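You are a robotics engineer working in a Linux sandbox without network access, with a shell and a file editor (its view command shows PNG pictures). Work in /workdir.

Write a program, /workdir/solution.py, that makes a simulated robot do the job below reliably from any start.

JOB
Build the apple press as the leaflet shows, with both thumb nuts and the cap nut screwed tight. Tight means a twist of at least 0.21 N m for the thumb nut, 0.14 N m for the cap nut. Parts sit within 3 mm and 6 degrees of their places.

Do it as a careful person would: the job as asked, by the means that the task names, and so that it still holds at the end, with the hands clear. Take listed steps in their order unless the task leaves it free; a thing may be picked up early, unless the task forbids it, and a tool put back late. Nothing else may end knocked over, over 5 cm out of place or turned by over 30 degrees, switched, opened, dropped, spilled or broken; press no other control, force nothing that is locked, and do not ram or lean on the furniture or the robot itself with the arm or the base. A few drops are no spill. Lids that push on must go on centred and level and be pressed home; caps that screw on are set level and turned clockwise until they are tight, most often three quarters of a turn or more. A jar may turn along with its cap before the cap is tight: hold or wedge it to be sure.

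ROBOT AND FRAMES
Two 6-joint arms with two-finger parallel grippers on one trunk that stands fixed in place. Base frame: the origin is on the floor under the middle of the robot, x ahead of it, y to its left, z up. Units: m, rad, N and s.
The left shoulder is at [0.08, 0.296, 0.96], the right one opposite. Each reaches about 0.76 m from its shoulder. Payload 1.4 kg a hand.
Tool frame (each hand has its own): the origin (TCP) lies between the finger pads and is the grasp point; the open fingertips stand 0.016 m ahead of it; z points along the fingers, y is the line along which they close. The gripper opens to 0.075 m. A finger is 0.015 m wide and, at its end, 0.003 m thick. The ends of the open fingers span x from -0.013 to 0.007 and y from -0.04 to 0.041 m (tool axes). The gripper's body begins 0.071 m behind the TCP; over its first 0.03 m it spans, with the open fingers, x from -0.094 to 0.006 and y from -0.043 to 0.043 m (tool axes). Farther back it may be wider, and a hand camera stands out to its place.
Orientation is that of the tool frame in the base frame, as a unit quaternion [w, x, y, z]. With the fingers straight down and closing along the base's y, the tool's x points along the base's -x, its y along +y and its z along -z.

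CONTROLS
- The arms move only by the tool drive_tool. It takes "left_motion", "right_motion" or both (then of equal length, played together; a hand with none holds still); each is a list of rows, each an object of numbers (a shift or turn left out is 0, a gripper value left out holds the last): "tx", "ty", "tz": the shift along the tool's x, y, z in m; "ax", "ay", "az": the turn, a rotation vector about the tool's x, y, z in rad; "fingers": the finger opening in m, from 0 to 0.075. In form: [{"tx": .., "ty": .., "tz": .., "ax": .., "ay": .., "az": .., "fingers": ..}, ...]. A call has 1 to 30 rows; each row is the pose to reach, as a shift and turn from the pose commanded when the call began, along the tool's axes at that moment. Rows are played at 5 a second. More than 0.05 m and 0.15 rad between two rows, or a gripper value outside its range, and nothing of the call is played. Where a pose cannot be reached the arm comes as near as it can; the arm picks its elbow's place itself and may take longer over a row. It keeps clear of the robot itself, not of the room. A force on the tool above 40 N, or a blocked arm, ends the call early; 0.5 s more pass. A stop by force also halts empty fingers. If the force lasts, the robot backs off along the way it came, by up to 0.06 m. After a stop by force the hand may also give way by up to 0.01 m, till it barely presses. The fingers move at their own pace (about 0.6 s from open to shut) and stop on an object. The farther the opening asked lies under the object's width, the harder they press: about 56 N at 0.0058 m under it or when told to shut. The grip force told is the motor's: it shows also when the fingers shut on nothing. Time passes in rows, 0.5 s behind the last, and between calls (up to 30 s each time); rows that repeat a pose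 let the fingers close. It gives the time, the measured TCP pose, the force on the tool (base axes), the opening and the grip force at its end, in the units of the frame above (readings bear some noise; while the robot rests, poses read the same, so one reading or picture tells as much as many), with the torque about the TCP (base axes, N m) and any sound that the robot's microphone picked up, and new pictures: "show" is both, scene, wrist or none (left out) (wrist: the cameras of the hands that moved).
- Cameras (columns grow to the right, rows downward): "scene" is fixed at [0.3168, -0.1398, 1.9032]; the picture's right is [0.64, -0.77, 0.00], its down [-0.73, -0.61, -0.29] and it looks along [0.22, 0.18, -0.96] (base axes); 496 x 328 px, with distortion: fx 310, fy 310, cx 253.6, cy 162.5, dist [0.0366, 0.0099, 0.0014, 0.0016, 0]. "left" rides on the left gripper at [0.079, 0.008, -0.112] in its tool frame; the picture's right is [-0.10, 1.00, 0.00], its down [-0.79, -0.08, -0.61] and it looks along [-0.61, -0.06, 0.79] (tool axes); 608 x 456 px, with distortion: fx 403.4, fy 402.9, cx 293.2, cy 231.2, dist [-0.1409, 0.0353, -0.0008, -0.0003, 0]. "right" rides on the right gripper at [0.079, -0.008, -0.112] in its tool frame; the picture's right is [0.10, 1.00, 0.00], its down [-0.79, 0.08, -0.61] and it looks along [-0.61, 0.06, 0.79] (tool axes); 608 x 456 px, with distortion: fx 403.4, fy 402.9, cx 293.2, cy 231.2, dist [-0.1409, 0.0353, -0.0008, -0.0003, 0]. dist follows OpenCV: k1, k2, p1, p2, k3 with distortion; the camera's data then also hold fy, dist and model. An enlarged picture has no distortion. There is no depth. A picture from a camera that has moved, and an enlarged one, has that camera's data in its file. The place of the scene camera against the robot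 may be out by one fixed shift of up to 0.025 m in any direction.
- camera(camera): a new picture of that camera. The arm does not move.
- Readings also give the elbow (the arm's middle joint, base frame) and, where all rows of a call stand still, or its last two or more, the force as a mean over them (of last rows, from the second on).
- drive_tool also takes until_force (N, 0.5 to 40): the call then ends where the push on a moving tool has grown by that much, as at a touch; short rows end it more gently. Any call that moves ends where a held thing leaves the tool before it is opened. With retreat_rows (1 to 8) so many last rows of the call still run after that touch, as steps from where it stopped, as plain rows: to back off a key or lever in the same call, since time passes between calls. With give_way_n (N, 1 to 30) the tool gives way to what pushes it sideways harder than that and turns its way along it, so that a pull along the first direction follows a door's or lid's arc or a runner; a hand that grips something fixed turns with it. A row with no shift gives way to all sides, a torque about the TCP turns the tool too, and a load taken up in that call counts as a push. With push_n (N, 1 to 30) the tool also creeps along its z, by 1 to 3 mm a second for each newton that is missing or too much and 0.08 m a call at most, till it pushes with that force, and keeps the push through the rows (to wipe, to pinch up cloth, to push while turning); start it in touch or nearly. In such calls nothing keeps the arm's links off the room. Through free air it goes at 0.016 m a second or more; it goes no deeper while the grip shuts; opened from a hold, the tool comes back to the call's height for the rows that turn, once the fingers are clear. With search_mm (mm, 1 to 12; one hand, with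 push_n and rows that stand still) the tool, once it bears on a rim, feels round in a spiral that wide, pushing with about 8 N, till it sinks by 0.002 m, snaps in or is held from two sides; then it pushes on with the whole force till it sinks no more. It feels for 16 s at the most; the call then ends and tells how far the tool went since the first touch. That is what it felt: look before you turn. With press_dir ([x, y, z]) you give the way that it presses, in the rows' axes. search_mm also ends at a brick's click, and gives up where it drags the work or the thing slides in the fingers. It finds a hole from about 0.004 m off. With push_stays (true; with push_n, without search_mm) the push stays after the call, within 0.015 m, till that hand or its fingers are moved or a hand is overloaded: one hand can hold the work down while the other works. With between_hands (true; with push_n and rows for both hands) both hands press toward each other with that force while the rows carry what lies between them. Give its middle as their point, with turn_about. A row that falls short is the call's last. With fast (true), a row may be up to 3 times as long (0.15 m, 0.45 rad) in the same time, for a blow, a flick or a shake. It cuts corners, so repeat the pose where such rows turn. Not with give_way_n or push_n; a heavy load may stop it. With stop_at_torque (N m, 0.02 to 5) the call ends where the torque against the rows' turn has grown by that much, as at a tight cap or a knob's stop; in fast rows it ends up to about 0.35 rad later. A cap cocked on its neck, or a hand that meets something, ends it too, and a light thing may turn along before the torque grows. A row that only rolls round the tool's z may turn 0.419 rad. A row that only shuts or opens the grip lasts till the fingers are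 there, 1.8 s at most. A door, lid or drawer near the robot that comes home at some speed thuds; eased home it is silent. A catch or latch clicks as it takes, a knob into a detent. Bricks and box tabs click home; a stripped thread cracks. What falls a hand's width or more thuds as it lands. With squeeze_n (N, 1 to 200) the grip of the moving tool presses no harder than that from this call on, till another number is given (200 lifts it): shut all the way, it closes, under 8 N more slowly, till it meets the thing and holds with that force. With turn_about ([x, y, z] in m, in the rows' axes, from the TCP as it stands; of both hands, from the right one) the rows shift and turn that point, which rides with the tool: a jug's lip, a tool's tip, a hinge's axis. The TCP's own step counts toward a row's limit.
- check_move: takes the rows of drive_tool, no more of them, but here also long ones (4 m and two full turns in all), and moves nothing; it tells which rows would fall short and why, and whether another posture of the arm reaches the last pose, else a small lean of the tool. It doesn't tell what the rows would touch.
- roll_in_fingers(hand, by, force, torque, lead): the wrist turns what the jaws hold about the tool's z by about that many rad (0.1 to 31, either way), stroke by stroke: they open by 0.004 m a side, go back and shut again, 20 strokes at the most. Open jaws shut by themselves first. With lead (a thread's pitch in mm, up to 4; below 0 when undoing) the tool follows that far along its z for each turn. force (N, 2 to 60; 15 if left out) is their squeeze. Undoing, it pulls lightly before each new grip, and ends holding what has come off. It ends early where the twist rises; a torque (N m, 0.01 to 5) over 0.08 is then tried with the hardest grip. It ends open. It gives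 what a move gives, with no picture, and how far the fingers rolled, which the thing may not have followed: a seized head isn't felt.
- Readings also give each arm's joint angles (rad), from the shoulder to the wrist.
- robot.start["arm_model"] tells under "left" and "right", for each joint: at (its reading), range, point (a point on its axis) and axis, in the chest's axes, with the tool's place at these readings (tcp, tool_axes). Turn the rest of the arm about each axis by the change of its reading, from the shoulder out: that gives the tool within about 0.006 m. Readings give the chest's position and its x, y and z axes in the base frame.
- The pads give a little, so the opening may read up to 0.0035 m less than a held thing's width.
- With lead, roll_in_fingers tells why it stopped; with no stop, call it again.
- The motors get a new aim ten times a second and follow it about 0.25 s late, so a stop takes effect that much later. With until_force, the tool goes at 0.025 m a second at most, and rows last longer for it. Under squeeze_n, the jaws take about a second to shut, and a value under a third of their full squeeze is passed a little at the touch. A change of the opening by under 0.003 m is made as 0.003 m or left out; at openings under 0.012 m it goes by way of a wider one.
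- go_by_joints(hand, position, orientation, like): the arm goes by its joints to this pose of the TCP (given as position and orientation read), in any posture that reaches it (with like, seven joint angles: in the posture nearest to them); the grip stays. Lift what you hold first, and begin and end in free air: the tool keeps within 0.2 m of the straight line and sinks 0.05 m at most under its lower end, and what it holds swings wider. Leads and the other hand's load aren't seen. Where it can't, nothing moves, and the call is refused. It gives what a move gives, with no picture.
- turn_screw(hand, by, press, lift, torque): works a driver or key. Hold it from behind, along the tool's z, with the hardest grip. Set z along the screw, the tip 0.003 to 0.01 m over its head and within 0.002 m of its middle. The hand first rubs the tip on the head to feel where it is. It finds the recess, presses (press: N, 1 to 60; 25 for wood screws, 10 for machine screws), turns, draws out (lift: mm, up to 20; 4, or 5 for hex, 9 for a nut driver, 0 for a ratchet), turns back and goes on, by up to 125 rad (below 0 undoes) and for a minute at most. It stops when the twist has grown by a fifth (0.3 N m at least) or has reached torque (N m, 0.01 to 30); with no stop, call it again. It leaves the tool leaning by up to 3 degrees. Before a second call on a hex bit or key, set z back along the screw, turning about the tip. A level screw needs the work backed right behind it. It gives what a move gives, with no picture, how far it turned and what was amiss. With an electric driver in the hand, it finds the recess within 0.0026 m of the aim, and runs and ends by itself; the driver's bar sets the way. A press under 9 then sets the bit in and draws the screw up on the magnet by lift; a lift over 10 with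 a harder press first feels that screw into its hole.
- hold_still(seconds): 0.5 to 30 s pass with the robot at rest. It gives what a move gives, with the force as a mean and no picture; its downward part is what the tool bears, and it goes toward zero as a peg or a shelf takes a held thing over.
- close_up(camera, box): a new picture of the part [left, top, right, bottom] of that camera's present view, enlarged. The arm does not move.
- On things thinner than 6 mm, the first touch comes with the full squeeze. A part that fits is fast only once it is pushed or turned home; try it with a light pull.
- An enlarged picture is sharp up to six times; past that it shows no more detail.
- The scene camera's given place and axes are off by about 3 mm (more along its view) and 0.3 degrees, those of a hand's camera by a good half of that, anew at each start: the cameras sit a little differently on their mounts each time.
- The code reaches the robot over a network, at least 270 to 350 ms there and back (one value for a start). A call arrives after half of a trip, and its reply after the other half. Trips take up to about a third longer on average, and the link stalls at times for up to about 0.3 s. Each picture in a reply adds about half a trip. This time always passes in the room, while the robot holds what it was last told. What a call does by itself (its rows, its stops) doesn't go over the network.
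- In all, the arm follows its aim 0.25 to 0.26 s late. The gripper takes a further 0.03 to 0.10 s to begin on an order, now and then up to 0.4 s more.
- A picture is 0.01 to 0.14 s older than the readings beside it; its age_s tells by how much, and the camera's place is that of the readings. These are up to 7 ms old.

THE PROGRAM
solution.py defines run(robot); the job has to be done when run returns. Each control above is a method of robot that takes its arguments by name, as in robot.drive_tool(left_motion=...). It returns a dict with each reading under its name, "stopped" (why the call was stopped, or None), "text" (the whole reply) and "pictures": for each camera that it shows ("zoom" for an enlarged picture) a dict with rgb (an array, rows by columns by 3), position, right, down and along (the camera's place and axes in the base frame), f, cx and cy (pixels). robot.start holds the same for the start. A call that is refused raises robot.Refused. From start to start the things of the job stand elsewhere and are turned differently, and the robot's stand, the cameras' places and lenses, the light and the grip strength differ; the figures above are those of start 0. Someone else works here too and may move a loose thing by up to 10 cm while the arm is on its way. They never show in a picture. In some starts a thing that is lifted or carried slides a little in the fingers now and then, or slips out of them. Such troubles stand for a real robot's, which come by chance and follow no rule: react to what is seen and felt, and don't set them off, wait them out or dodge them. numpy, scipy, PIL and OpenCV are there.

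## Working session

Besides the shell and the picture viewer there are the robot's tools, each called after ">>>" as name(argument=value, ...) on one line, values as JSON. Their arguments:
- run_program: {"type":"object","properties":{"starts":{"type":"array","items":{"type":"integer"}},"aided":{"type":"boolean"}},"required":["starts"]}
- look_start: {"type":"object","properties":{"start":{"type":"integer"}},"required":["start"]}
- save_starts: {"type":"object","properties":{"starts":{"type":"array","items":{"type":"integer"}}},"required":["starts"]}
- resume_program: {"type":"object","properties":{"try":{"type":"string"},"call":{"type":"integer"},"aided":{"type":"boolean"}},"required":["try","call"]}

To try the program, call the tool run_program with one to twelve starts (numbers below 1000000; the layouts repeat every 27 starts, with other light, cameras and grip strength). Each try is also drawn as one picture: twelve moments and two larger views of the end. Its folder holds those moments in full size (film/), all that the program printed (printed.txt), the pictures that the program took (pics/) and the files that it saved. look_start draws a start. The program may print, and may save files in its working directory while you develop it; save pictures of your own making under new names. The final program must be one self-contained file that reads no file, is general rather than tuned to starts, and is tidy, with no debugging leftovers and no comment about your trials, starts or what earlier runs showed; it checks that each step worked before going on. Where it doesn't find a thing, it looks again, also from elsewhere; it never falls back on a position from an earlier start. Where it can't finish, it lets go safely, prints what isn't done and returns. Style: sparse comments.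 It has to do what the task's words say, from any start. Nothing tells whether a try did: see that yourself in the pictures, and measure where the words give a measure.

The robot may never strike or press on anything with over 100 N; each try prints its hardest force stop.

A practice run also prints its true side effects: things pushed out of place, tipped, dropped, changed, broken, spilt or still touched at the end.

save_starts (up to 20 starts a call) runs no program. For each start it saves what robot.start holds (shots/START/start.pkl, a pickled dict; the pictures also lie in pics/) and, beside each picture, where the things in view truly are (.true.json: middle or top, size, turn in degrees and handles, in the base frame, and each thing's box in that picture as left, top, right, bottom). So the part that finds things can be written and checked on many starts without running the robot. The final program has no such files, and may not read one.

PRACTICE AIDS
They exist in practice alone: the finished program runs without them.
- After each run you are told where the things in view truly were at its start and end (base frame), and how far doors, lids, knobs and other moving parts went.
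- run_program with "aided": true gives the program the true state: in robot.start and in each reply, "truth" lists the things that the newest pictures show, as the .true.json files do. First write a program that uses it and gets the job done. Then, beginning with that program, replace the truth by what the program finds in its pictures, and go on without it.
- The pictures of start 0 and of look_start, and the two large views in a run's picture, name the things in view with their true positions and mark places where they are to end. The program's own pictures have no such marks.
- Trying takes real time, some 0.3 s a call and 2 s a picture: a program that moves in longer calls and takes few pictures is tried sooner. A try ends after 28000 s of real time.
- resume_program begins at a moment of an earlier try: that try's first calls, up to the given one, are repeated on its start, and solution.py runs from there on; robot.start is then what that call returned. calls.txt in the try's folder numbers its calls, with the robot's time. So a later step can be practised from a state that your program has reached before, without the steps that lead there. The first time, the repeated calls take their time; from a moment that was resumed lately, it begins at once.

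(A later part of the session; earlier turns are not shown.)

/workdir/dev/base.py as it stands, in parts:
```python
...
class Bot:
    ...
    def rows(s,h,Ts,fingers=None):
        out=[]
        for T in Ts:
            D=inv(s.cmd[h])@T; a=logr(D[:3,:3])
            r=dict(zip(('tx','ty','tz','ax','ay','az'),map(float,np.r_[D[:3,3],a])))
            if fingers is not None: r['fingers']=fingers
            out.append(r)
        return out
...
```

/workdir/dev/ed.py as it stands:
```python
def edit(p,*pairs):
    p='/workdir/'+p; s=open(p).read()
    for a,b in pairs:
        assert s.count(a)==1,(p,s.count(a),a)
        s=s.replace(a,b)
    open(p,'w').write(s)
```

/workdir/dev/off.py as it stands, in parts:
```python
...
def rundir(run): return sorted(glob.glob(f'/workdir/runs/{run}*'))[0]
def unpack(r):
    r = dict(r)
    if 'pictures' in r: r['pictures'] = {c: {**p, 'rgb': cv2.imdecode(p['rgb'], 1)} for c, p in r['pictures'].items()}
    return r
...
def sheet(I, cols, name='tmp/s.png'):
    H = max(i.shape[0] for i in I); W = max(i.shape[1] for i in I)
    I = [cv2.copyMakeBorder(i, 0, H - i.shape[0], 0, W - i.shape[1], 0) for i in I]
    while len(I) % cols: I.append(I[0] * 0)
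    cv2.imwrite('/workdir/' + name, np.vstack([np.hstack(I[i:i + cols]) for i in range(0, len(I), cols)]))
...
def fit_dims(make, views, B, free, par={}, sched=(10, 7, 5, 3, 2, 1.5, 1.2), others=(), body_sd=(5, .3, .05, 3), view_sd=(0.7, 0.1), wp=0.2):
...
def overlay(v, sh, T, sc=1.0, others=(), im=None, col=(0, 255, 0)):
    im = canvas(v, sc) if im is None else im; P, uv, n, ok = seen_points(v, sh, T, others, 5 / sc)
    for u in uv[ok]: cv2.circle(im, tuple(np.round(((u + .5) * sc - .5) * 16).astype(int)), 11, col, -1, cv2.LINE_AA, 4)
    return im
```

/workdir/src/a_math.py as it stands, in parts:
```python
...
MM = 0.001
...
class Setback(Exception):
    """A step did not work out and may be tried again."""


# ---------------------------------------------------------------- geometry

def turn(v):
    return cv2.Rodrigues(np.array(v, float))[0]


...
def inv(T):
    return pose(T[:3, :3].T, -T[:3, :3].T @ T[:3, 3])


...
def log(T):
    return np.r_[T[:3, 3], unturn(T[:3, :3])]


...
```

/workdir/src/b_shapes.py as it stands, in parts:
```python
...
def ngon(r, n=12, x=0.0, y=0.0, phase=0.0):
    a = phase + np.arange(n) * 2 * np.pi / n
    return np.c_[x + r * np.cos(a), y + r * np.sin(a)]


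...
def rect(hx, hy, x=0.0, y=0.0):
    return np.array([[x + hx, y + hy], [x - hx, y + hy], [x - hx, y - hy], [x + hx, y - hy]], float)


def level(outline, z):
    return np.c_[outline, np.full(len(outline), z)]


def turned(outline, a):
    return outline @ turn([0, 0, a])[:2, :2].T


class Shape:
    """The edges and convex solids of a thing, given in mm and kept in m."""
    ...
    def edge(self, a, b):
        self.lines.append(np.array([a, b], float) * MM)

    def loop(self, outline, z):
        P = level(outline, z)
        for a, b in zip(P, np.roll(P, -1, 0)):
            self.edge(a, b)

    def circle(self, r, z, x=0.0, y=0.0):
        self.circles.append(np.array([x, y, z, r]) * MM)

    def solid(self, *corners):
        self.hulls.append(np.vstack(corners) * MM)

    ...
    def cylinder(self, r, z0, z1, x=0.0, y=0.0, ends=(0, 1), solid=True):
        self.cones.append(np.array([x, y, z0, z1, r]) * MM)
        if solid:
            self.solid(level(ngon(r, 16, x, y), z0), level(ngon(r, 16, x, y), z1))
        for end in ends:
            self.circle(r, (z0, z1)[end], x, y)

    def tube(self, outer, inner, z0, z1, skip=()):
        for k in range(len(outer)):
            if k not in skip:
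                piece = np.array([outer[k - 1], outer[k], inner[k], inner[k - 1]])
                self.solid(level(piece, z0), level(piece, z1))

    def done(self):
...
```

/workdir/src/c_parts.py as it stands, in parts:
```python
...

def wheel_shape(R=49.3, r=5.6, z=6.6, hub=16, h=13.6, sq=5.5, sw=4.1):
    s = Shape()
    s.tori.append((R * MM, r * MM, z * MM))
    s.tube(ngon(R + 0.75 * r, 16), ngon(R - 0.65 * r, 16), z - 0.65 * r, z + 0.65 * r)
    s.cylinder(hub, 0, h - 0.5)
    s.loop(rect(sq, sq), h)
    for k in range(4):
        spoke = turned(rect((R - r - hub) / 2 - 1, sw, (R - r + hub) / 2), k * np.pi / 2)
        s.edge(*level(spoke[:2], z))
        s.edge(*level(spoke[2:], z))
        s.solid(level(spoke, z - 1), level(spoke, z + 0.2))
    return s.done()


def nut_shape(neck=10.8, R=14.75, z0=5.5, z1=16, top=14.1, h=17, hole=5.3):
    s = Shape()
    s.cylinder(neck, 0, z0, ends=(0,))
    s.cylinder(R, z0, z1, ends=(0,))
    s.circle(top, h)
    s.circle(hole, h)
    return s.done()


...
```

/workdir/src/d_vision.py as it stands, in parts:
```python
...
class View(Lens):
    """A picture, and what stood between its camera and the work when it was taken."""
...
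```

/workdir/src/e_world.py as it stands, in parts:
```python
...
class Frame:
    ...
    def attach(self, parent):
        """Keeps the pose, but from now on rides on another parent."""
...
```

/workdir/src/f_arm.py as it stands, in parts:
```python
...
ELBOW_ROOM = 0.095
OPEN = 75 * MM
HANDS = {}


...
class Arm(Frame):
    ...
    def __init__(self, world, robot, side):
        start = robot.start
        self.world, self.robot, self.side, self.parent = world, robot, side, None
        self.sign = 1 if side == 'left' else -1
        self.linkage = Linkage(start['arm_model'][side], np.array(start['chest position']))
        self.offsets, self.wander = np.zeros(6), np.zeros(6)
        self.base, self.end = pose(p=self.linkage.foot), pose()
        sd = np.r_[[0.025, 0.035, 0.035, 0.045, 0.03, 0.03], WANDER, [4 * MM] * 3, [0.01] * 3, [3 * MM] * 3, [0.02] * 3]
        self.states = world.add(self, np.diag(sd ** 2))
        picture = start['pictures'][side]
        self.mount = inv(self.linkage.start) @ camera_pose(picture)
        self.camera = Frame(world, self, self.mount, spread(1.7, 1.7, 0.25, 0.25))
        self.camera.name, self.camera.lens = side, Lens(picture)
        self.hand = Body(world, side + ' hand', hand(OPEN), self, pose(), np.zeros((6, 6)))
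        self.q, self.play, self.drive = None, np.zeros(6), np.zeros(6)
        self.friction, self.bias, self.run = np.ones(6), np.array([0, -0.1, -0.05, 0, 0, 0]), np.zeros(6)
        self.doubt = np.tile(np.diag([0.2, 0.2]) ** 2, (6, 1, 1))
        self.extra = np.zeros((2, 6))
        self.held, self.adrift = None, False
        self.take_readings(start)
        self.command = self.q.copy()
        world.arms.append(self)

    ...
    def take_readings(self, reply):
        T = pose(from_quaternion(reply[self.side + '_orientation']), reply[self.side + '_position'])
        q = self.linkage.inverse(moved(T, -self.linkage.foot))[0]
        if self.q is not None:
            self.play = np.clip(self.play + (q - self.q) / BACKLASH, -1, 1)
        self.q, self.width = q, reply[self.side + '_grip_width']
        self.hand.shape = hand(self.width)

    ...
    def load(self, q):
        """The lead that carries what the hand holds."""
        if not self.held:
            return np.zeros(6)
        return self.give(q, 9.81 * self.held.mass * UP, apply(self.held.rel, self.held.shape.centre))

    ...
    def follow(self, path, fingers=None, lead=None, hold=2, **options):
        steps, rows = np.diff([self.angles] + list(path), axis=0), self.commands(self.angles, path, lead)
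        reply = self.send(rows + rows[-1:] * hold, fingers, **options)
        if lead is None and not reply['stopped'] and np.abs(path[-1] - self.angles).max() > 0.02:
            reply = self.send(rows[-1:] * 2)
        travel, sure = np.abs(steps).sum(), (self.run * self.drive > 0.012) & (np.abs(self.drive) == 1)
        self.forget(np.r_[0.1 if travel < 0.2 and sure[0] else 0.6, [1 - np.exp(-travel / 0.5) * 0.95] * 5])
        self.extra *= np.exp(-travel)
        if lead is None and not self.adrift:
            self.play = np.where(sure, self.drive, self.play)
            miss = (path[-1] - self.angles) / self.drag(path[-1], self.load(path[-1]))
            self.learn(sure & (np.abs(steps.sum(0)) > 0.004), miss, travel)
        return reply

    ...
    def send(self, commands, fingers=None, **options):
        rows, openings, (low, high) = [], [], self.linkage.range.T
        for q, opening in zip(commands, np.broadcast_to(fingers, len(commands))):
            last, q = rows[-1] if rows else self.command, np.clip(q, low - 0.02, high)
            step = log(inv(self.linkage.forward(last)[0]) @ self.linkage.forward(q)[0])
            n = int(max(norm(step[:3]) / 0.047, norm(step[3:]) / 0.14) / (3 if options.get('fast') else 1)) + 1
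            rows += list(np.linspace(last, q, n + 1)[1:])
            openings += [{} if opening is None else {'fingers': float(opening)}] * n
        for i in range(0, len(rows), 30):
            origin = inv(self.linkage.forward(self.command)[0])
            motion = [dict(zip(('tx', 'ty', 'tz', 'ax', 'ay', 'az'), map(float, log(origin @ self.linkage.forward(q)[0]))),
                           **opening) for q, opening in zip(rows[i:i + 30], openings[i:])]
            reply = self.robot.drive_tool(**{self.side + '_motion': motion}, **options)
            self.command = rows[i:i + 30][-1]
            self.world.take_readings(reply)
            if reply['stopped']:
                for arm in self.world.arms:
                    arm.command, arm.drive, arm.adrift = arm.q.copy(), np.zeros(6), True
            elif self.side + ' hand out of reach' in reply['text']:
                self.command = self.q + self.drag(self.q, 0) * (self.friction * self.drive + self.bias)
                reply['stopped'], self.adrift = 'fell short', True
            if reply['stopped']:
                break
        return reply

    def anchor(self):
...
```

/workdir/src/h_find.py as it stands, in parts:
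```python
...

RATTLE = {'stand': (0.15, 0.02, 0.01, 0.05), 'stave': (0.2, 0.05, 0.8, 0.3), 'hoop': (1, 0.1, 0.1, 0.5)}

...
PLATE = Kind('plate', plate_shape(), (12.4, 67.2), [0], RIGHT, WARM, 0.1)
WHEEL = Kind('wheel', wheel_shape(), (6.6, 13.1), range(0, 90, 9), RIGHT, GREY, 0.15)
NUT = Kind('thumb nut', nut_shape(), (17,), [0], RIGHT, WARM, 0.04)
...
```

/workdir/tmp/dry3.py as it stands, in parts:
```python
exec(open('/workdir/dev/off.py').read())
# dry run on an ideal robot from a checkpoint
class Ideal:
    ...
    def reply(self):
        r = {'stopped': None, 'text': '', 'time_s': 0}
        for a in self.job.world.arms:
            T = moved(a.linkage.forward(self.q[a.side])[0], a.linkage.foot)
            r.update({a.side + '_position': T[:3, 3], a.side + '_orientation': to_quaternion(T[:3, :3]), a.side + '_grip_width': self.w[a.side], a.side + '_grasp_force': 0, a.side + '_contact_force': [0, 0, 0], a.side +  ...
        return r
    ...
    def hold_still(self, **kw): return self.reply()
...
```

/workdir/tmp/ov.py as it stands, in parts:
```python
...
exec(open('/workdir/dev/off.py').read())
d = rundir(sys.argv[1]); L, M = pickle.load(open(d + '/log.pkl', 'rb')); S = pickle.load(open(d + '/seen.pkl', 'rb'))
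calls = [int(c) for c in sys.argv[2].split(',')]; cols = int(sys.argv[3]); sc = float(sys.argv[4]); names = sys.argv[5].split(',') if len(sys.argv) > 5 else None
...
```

```bash
cd /workdir; cat > tmp/w.py <<'E'
import pickle,glob,numpy as np,re,collections
C=collections.Counter()
for f in sorted(glob.glob('/workdir/runs/0[12]*/log.pkl')):
    L,M=pickle.load(open(f,'rb'))
    w=[(r[s+'_grip_width']) for n,k,r,t in L for s in ('left','right') if s+'_grip_width' in r and r[s+'_grip_width']<0.004]
    if w: print(f[14:26],len(w),np.percentile(w,[0,10,50,90,100]))
    for n,k,r,t in L:
        if r.get('stopped'): C[r['stopped'][:100]]+=1
print(C)
print([k for k in L[5][2]]); print([r['text'] for n,k,r,t in L if n=='drive_tool'][-1])
E
python tmp/w.py; grep -h 'closed' runs/0[12]*/notes.txt | awk '{print $6, $4}' | sort -n | uniq -c | awk '{printf "%s:%s(%s) ", $2,$3,$1}'
```

```text
2.8:2.3(1) 14.0:13.0(10) 15.8:14.8(1) 20.8:20.3(2) 20.8:20.4(2) 20.8:20.6(2) 26.3:25.8(1) 27.0:26.8(3) 27.0:27.0(5) 34.8:34.2(3) 34.8:34.3(1) Traceback (most recent call last):
  File "/workdir/tmp/w.py", line 4, in <module>
    L,M=pickle.load(open(f,'rb'))
    ^^^
ValueError: too many values to unpack (expected 2)
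```

```bash
cd /workdir; cat > tmp/fw.py <<'E'
exec(open('/workdir/dev/off.py').read())
d = rundir('033'); L, M = pickle.load(open(d + '/log.pkl', 'rb')); S = pickle.load(open(d + '/seen.pkl', 'rb'))
def wheel2(R=49.3, r=5.6, z=6.6, hub=16, h=14, h1=12.7, rt=14.6, sq=5.5, sw=4.1, z0=0.5, st=2.6, zt=10, zs=5):
    s = Shape()
    s.tori.append((R * MM, r * MM, z * MM))
    s.tube(ngon(R + 0.75 * r, 16), ngon(R - 0.65 * r, 16), z - 0.65 * r, z + 0.65 * r)
    s.cylinder(hub, z0, h1)
    s.circle(rt, h)
    s.loop(rect(sq, sq), h)
    for k in range(4):
        base, top = (turned(rect((R - r - hub) / 2 - 1, w, (R - r + hub) / 2), k * np.pi / 2) for w in (sw, st))
        for spoke, height in ((base, zs), (top, zt)):
            s.edge(*level(spoke[:2], height))
            s.edge(*level(spoke[2:], height))
        s.solid(level(base, zs), level(base, zt - 1.6), level(top, zt))
    return s.done()
views=[]; B=None; others=[]
for n, cams in ((477,('left','right')),(494,('left','right')),(467,('left','right'))):
    V=[]
    for cam in cams:
        s=[s for s in S if s['n']==n and s['cam']==cam and s['body']=='wheel'][-1]
        c = n-1 if cam=='left' else n
        v=View(list(unpack(L[c-432][2])['pictures'].values())[0],None); v.hand=s['hands']
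        W=[T for k,T,me in s['all'] if me][0]
        v.T=W@inv(s['T']); V.append(v); oth=[(k.shape,T) for k,T,me in s['all'] if not me]
    par,Ts,B=fit_dims(wheel2,V,W,['R','r','z','hub','h1','rt','sq','sw','z0','st','zt','zs'],others=oth,body_sd=(1,.3,.5,3),sched=(5,3,2,1.5,1.2))
    views+=[overlay(v,wheel2(**par),T,1.2,oth)[::-1,::-1] for v,T in zip(V,Ts)]
sheet(views[2:],2)
E
python tmp/fw.py
```

```text
R=48.88(0.11) r=5.85(0.03) z=6.75(0.10) hub=16.05(0.08) h1=12.59(0.13) rt=14.51(0.10) sq=3.79(0.26) sw=3.54(0.25) z0=0.98(0.17) st=2.61(0.06) zt=9.93(0.10) zs=4.22(0.23) inl 0.83 body [0.0, 0.0, -0.0, 0.1, -0.0, -4.4]
R=48.86(0.11) r=5.87(0.03) z=6.80(0.07) hub=15.99(0.07) h1=12.51(0.09) rt=14.48(0.08) sq=5.55(0.12) sw=3.37(0.19) z0=0.95(0.12) st=2.68(0.05) zt=9.99(0.07) zs=4.03(0.15) inl 0.82 body [0.2, -0.1, -0.0, 0.1, 0.0, -4.3]
R=48.98(0.12) r=5.81(0.03) z=6.76(0.10) hub=16.12(0.10) h1=12.64(0.14) rt=14.54(0.12) sq=5.57(0.20) sw=3.50(0.54) z0=0.92(0.19) st=2.77(0.08) zt=9.85(0.11) zs=4.24(0.47) inl 0.84 body [-0.1, -0.1, -0.0, -0.0, 0.0, -4.4]
```

View /workdir/tmp/s.png

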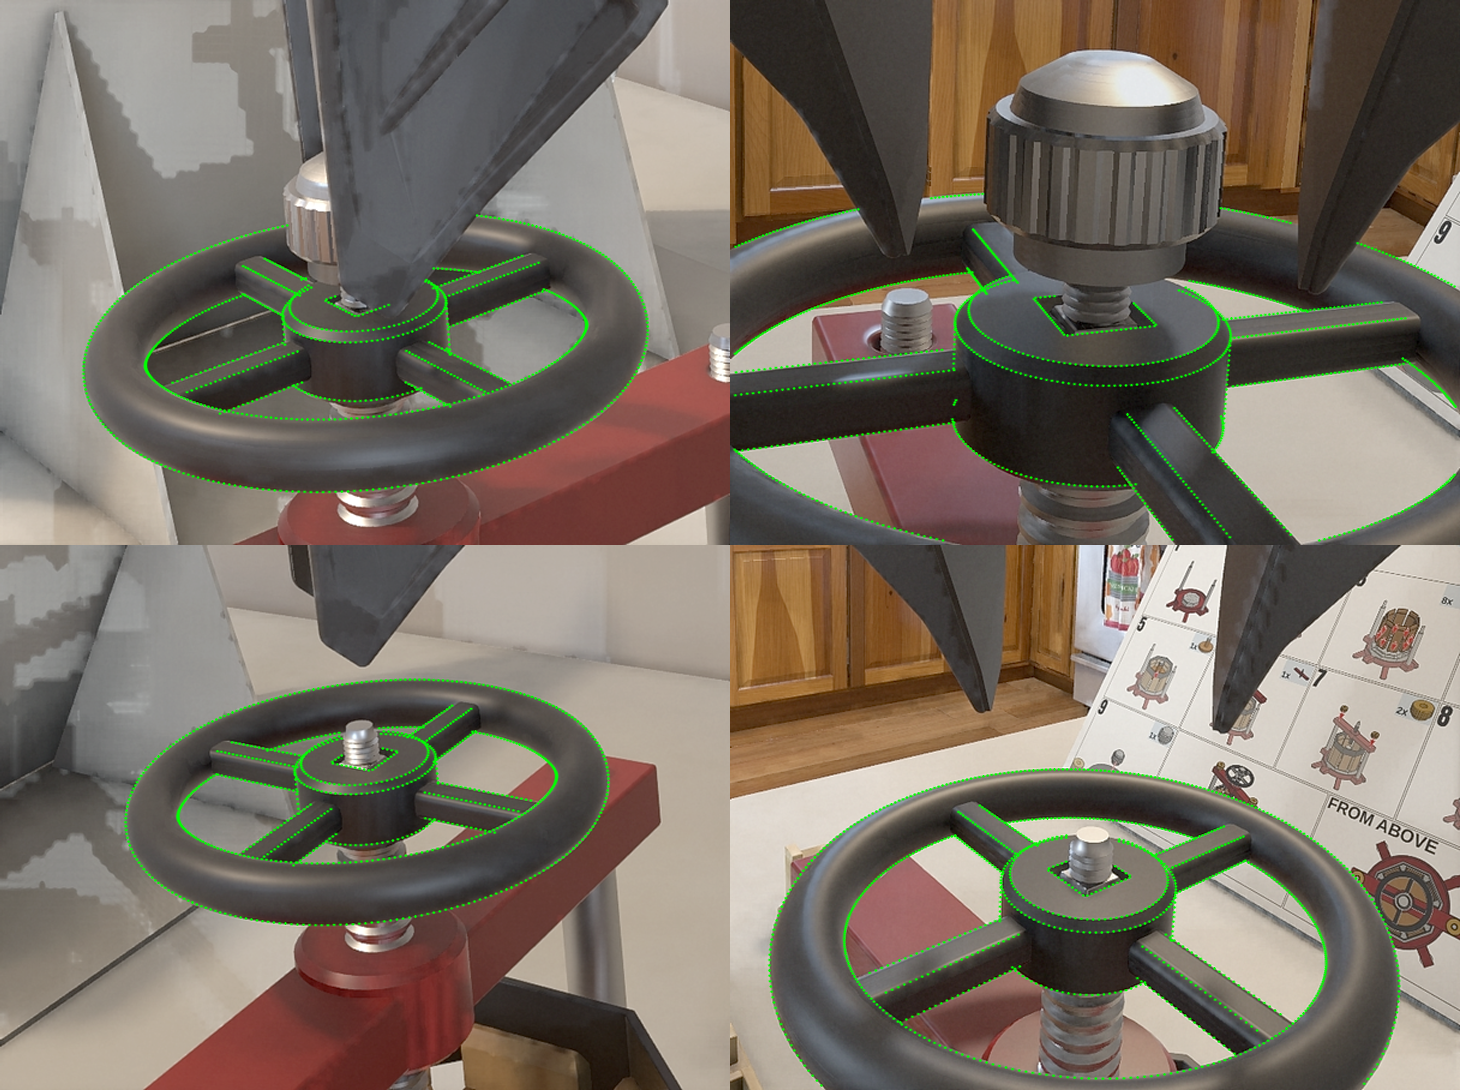

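```bash
cd /workdir; sed -i "s/    L,M=pickle.load(open(f,'rb'))/    X=pickle.load(open(f,'rb')); L=X[0] if len(X)==2 else X/" tmp/w.py; python tmp/w.py
```

```text
016_start9/l 14 [0. 0. 0. 0. 0.]
027_start3/l 9 [0.0023 0.0023 0.0023 0.0023 0.0023]
Counter({'stopped in row 19 (left hand): the arm was blocked; the commanded pose is now the measured one': 2, 'stopped in row 1 (left hand): the force on the tool changed by as much as was asked; the commanded p': 1, 'stopped in row 3 (left hand): it sank and bears again, or is held from two sides; the commanded pose': 1})
['stopped', 'text', 'time_s', 'left_position', 'left_orientation', 'left_contact_force', 'left_wrist_torque', 'left_grip_width', 'left_grasp_force', 'left_joint angles', 'left_elbow', 'right_position', 'right_orientation', 'right_contact_force', 'right_wrist_torque', 'right_grip_width', 'right_grasp_force', 'right_joint angles', 'right_elbow', "left joints allow a turn about the tool's z of", 'chest position', 'chest axes', 'truth', 'pictures']
time_s: 236.7
left_position: [0.5233, 0.155, 1.0104]
left_orientation: [0.26, 0.145, 0.954, -0.038]
left_contact_force: [-2.8, 1.0, -0.8]
left_wrist_torque: [-0.01, 0.04, -0.01]
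left_grip_width: 0.075
left_grasp_force: 0.0
left_joint angles: [0.305, 0.536, 0.0, 1.063, 1.011, 1.574, 0.003]
left_elbow: [0.2081, 0.2528, 1.1869]
right_position: [0.2895, -0.4167, 0.9955]
right_orientation: [-0.008, 0.005, 1.0, 0.002]
right_contact_force: [0.8, 0.3, 0.8]
right_wrist_torque: [0.01, -0.02, -0.01]
right_grip_width: 0.075
right_grasp_force: 0.1
right_joint angles: [-0.403, 0.112, 0.0, 1.649, 1.398, 1.573, -0.394]
right_elbow: [0.1048, -0.3191, 1.2221]
left joints allow a turn about the tool's z of: [2.094, -2.094]
chest position: [0.0, 0.0, 0.9602]
chest axes: [[1.0, 0.0, 0.0], [0.0, 1.0, 0.0], [0.0, 0.0, 1.0]]
```

```bash
cd /workdir; cat > tmp/e1.py <<'E'
exec(open('/workdir/dev/ed.py').read())
import re
p='/workdir/src/c_parts.py'; s=open(p).read()
i,j=s.index('def wheel_shape'),s.index('def nut_shape')
s=s[:i]+'''def wheel_shape(R=48.9, r=5.85, z=6.8, hub=16, face=14.5, h=14, sq=5.55):
    s = Shape()
    s.tori.append((R * MM, r * MM, z * MM))
    s.tube(ngon(R + 0.75 * r, 16), ngon(R - 0.65 * r, 16), z - 0.65 * r, z + 0.65 * r)
    s.cylinder(hub, 1, h - 1.4)
    s.circle(face, h)
    s.loop(rect(sq, sq), h)
    for k in range(4):
        base, top = (turned(rect((R - r - hub) / 2 - 1, w, (R - r + hub) / 2), k * np.pi / 2) for w in (3.5, 2.7))
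        for spoke, height in ((base, 4.1), (top, 9.95)):
            s.edge(*level(spoke[:2], height))
            s.edge(*level(spoke[2:], height))
        s.solid(level(base, 4.1), level(base, 8.3), level(top, 9.95))
    return s.done()


'''+s[j:]
s=s.replace('s1=48,','s1=49.5,')
open(p,'w').write(s)
edit('src/h_find.py',
 ("'hoop': (1, 0.1, 0.1, 0.5)}","'hoop': (1, 0.1, 0.1, 0.5),\n          'wheel': (0.3, 0.1, 0.3, 3)}"),
 ("wheel_shape(), (6.6, 13.1)","wheel_shape(), (6.8, 9.95, 12.6)"))
edit('src/a_math.py',
 ('''    """A step did not work out and may be tried again."""
''','''    """A step did not work out and may be tried again."""


class Lost(Setback):
    def __init__(self, body):
        super().__init__(f'the {body.name} is not where it was')
        self.body = body
'''))
edit('src/f_arm.py',
 ('''        self.held, self.adrift = None, False
''','''        self.held, self.adrift = None, False
        self.gripped = self.slide = self.origin = None
'''),
 ('''        reply = self.send(rows + rows[-1:] * hold, fingers, **options)
''','''        reply = self.send(rows + rows[-1:] * hold, fingers, **options)
        if lead is None and reply['stopped'] not in (None, SHORT):
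            raise Setback(f'the {self.side} arm met something')
'''),
 ('''reply['stopped'], self.adrift = 'fell short', True
            if reply['stopped']:
                break
        return reply
''','''reply['stopped'], self.adrift = SHORT, True
            if reply['stopped']:
                break
        if self.held and reply['stopped']:
            self.world.take_readings(self.robot.hold_still(seconds=0.8))
        if self.held and self.width < self.gripped / 2:
            body, self.held = self.held, None
            body.attach(None)
            raise Lost(body)
        return reply
'''),
 ("OPEN = 75 * MM\n","OPEN = 75 * MM\nSHORT = 'fell short'\n"))
E
python tmp/e1.py; sed -n 1,5p src/j_handle.py; grep -n "Moved" src/*.py
```

```text
# ---------------------------------------------------------------- handling

BITE = 3.5 * MM
src/j_handle.py:8:class Moved(Setback):
src/j_handle.py:23:            raise Moved(body)
src/j_handle.py:56:            raise Moved(body)
src/j_screw.py:60:            raise Moved(self.nut)
src/j_screw.py:93:                raise Moved(self.nut)
src/k_job.py:100:            except Moved as trouble:
```

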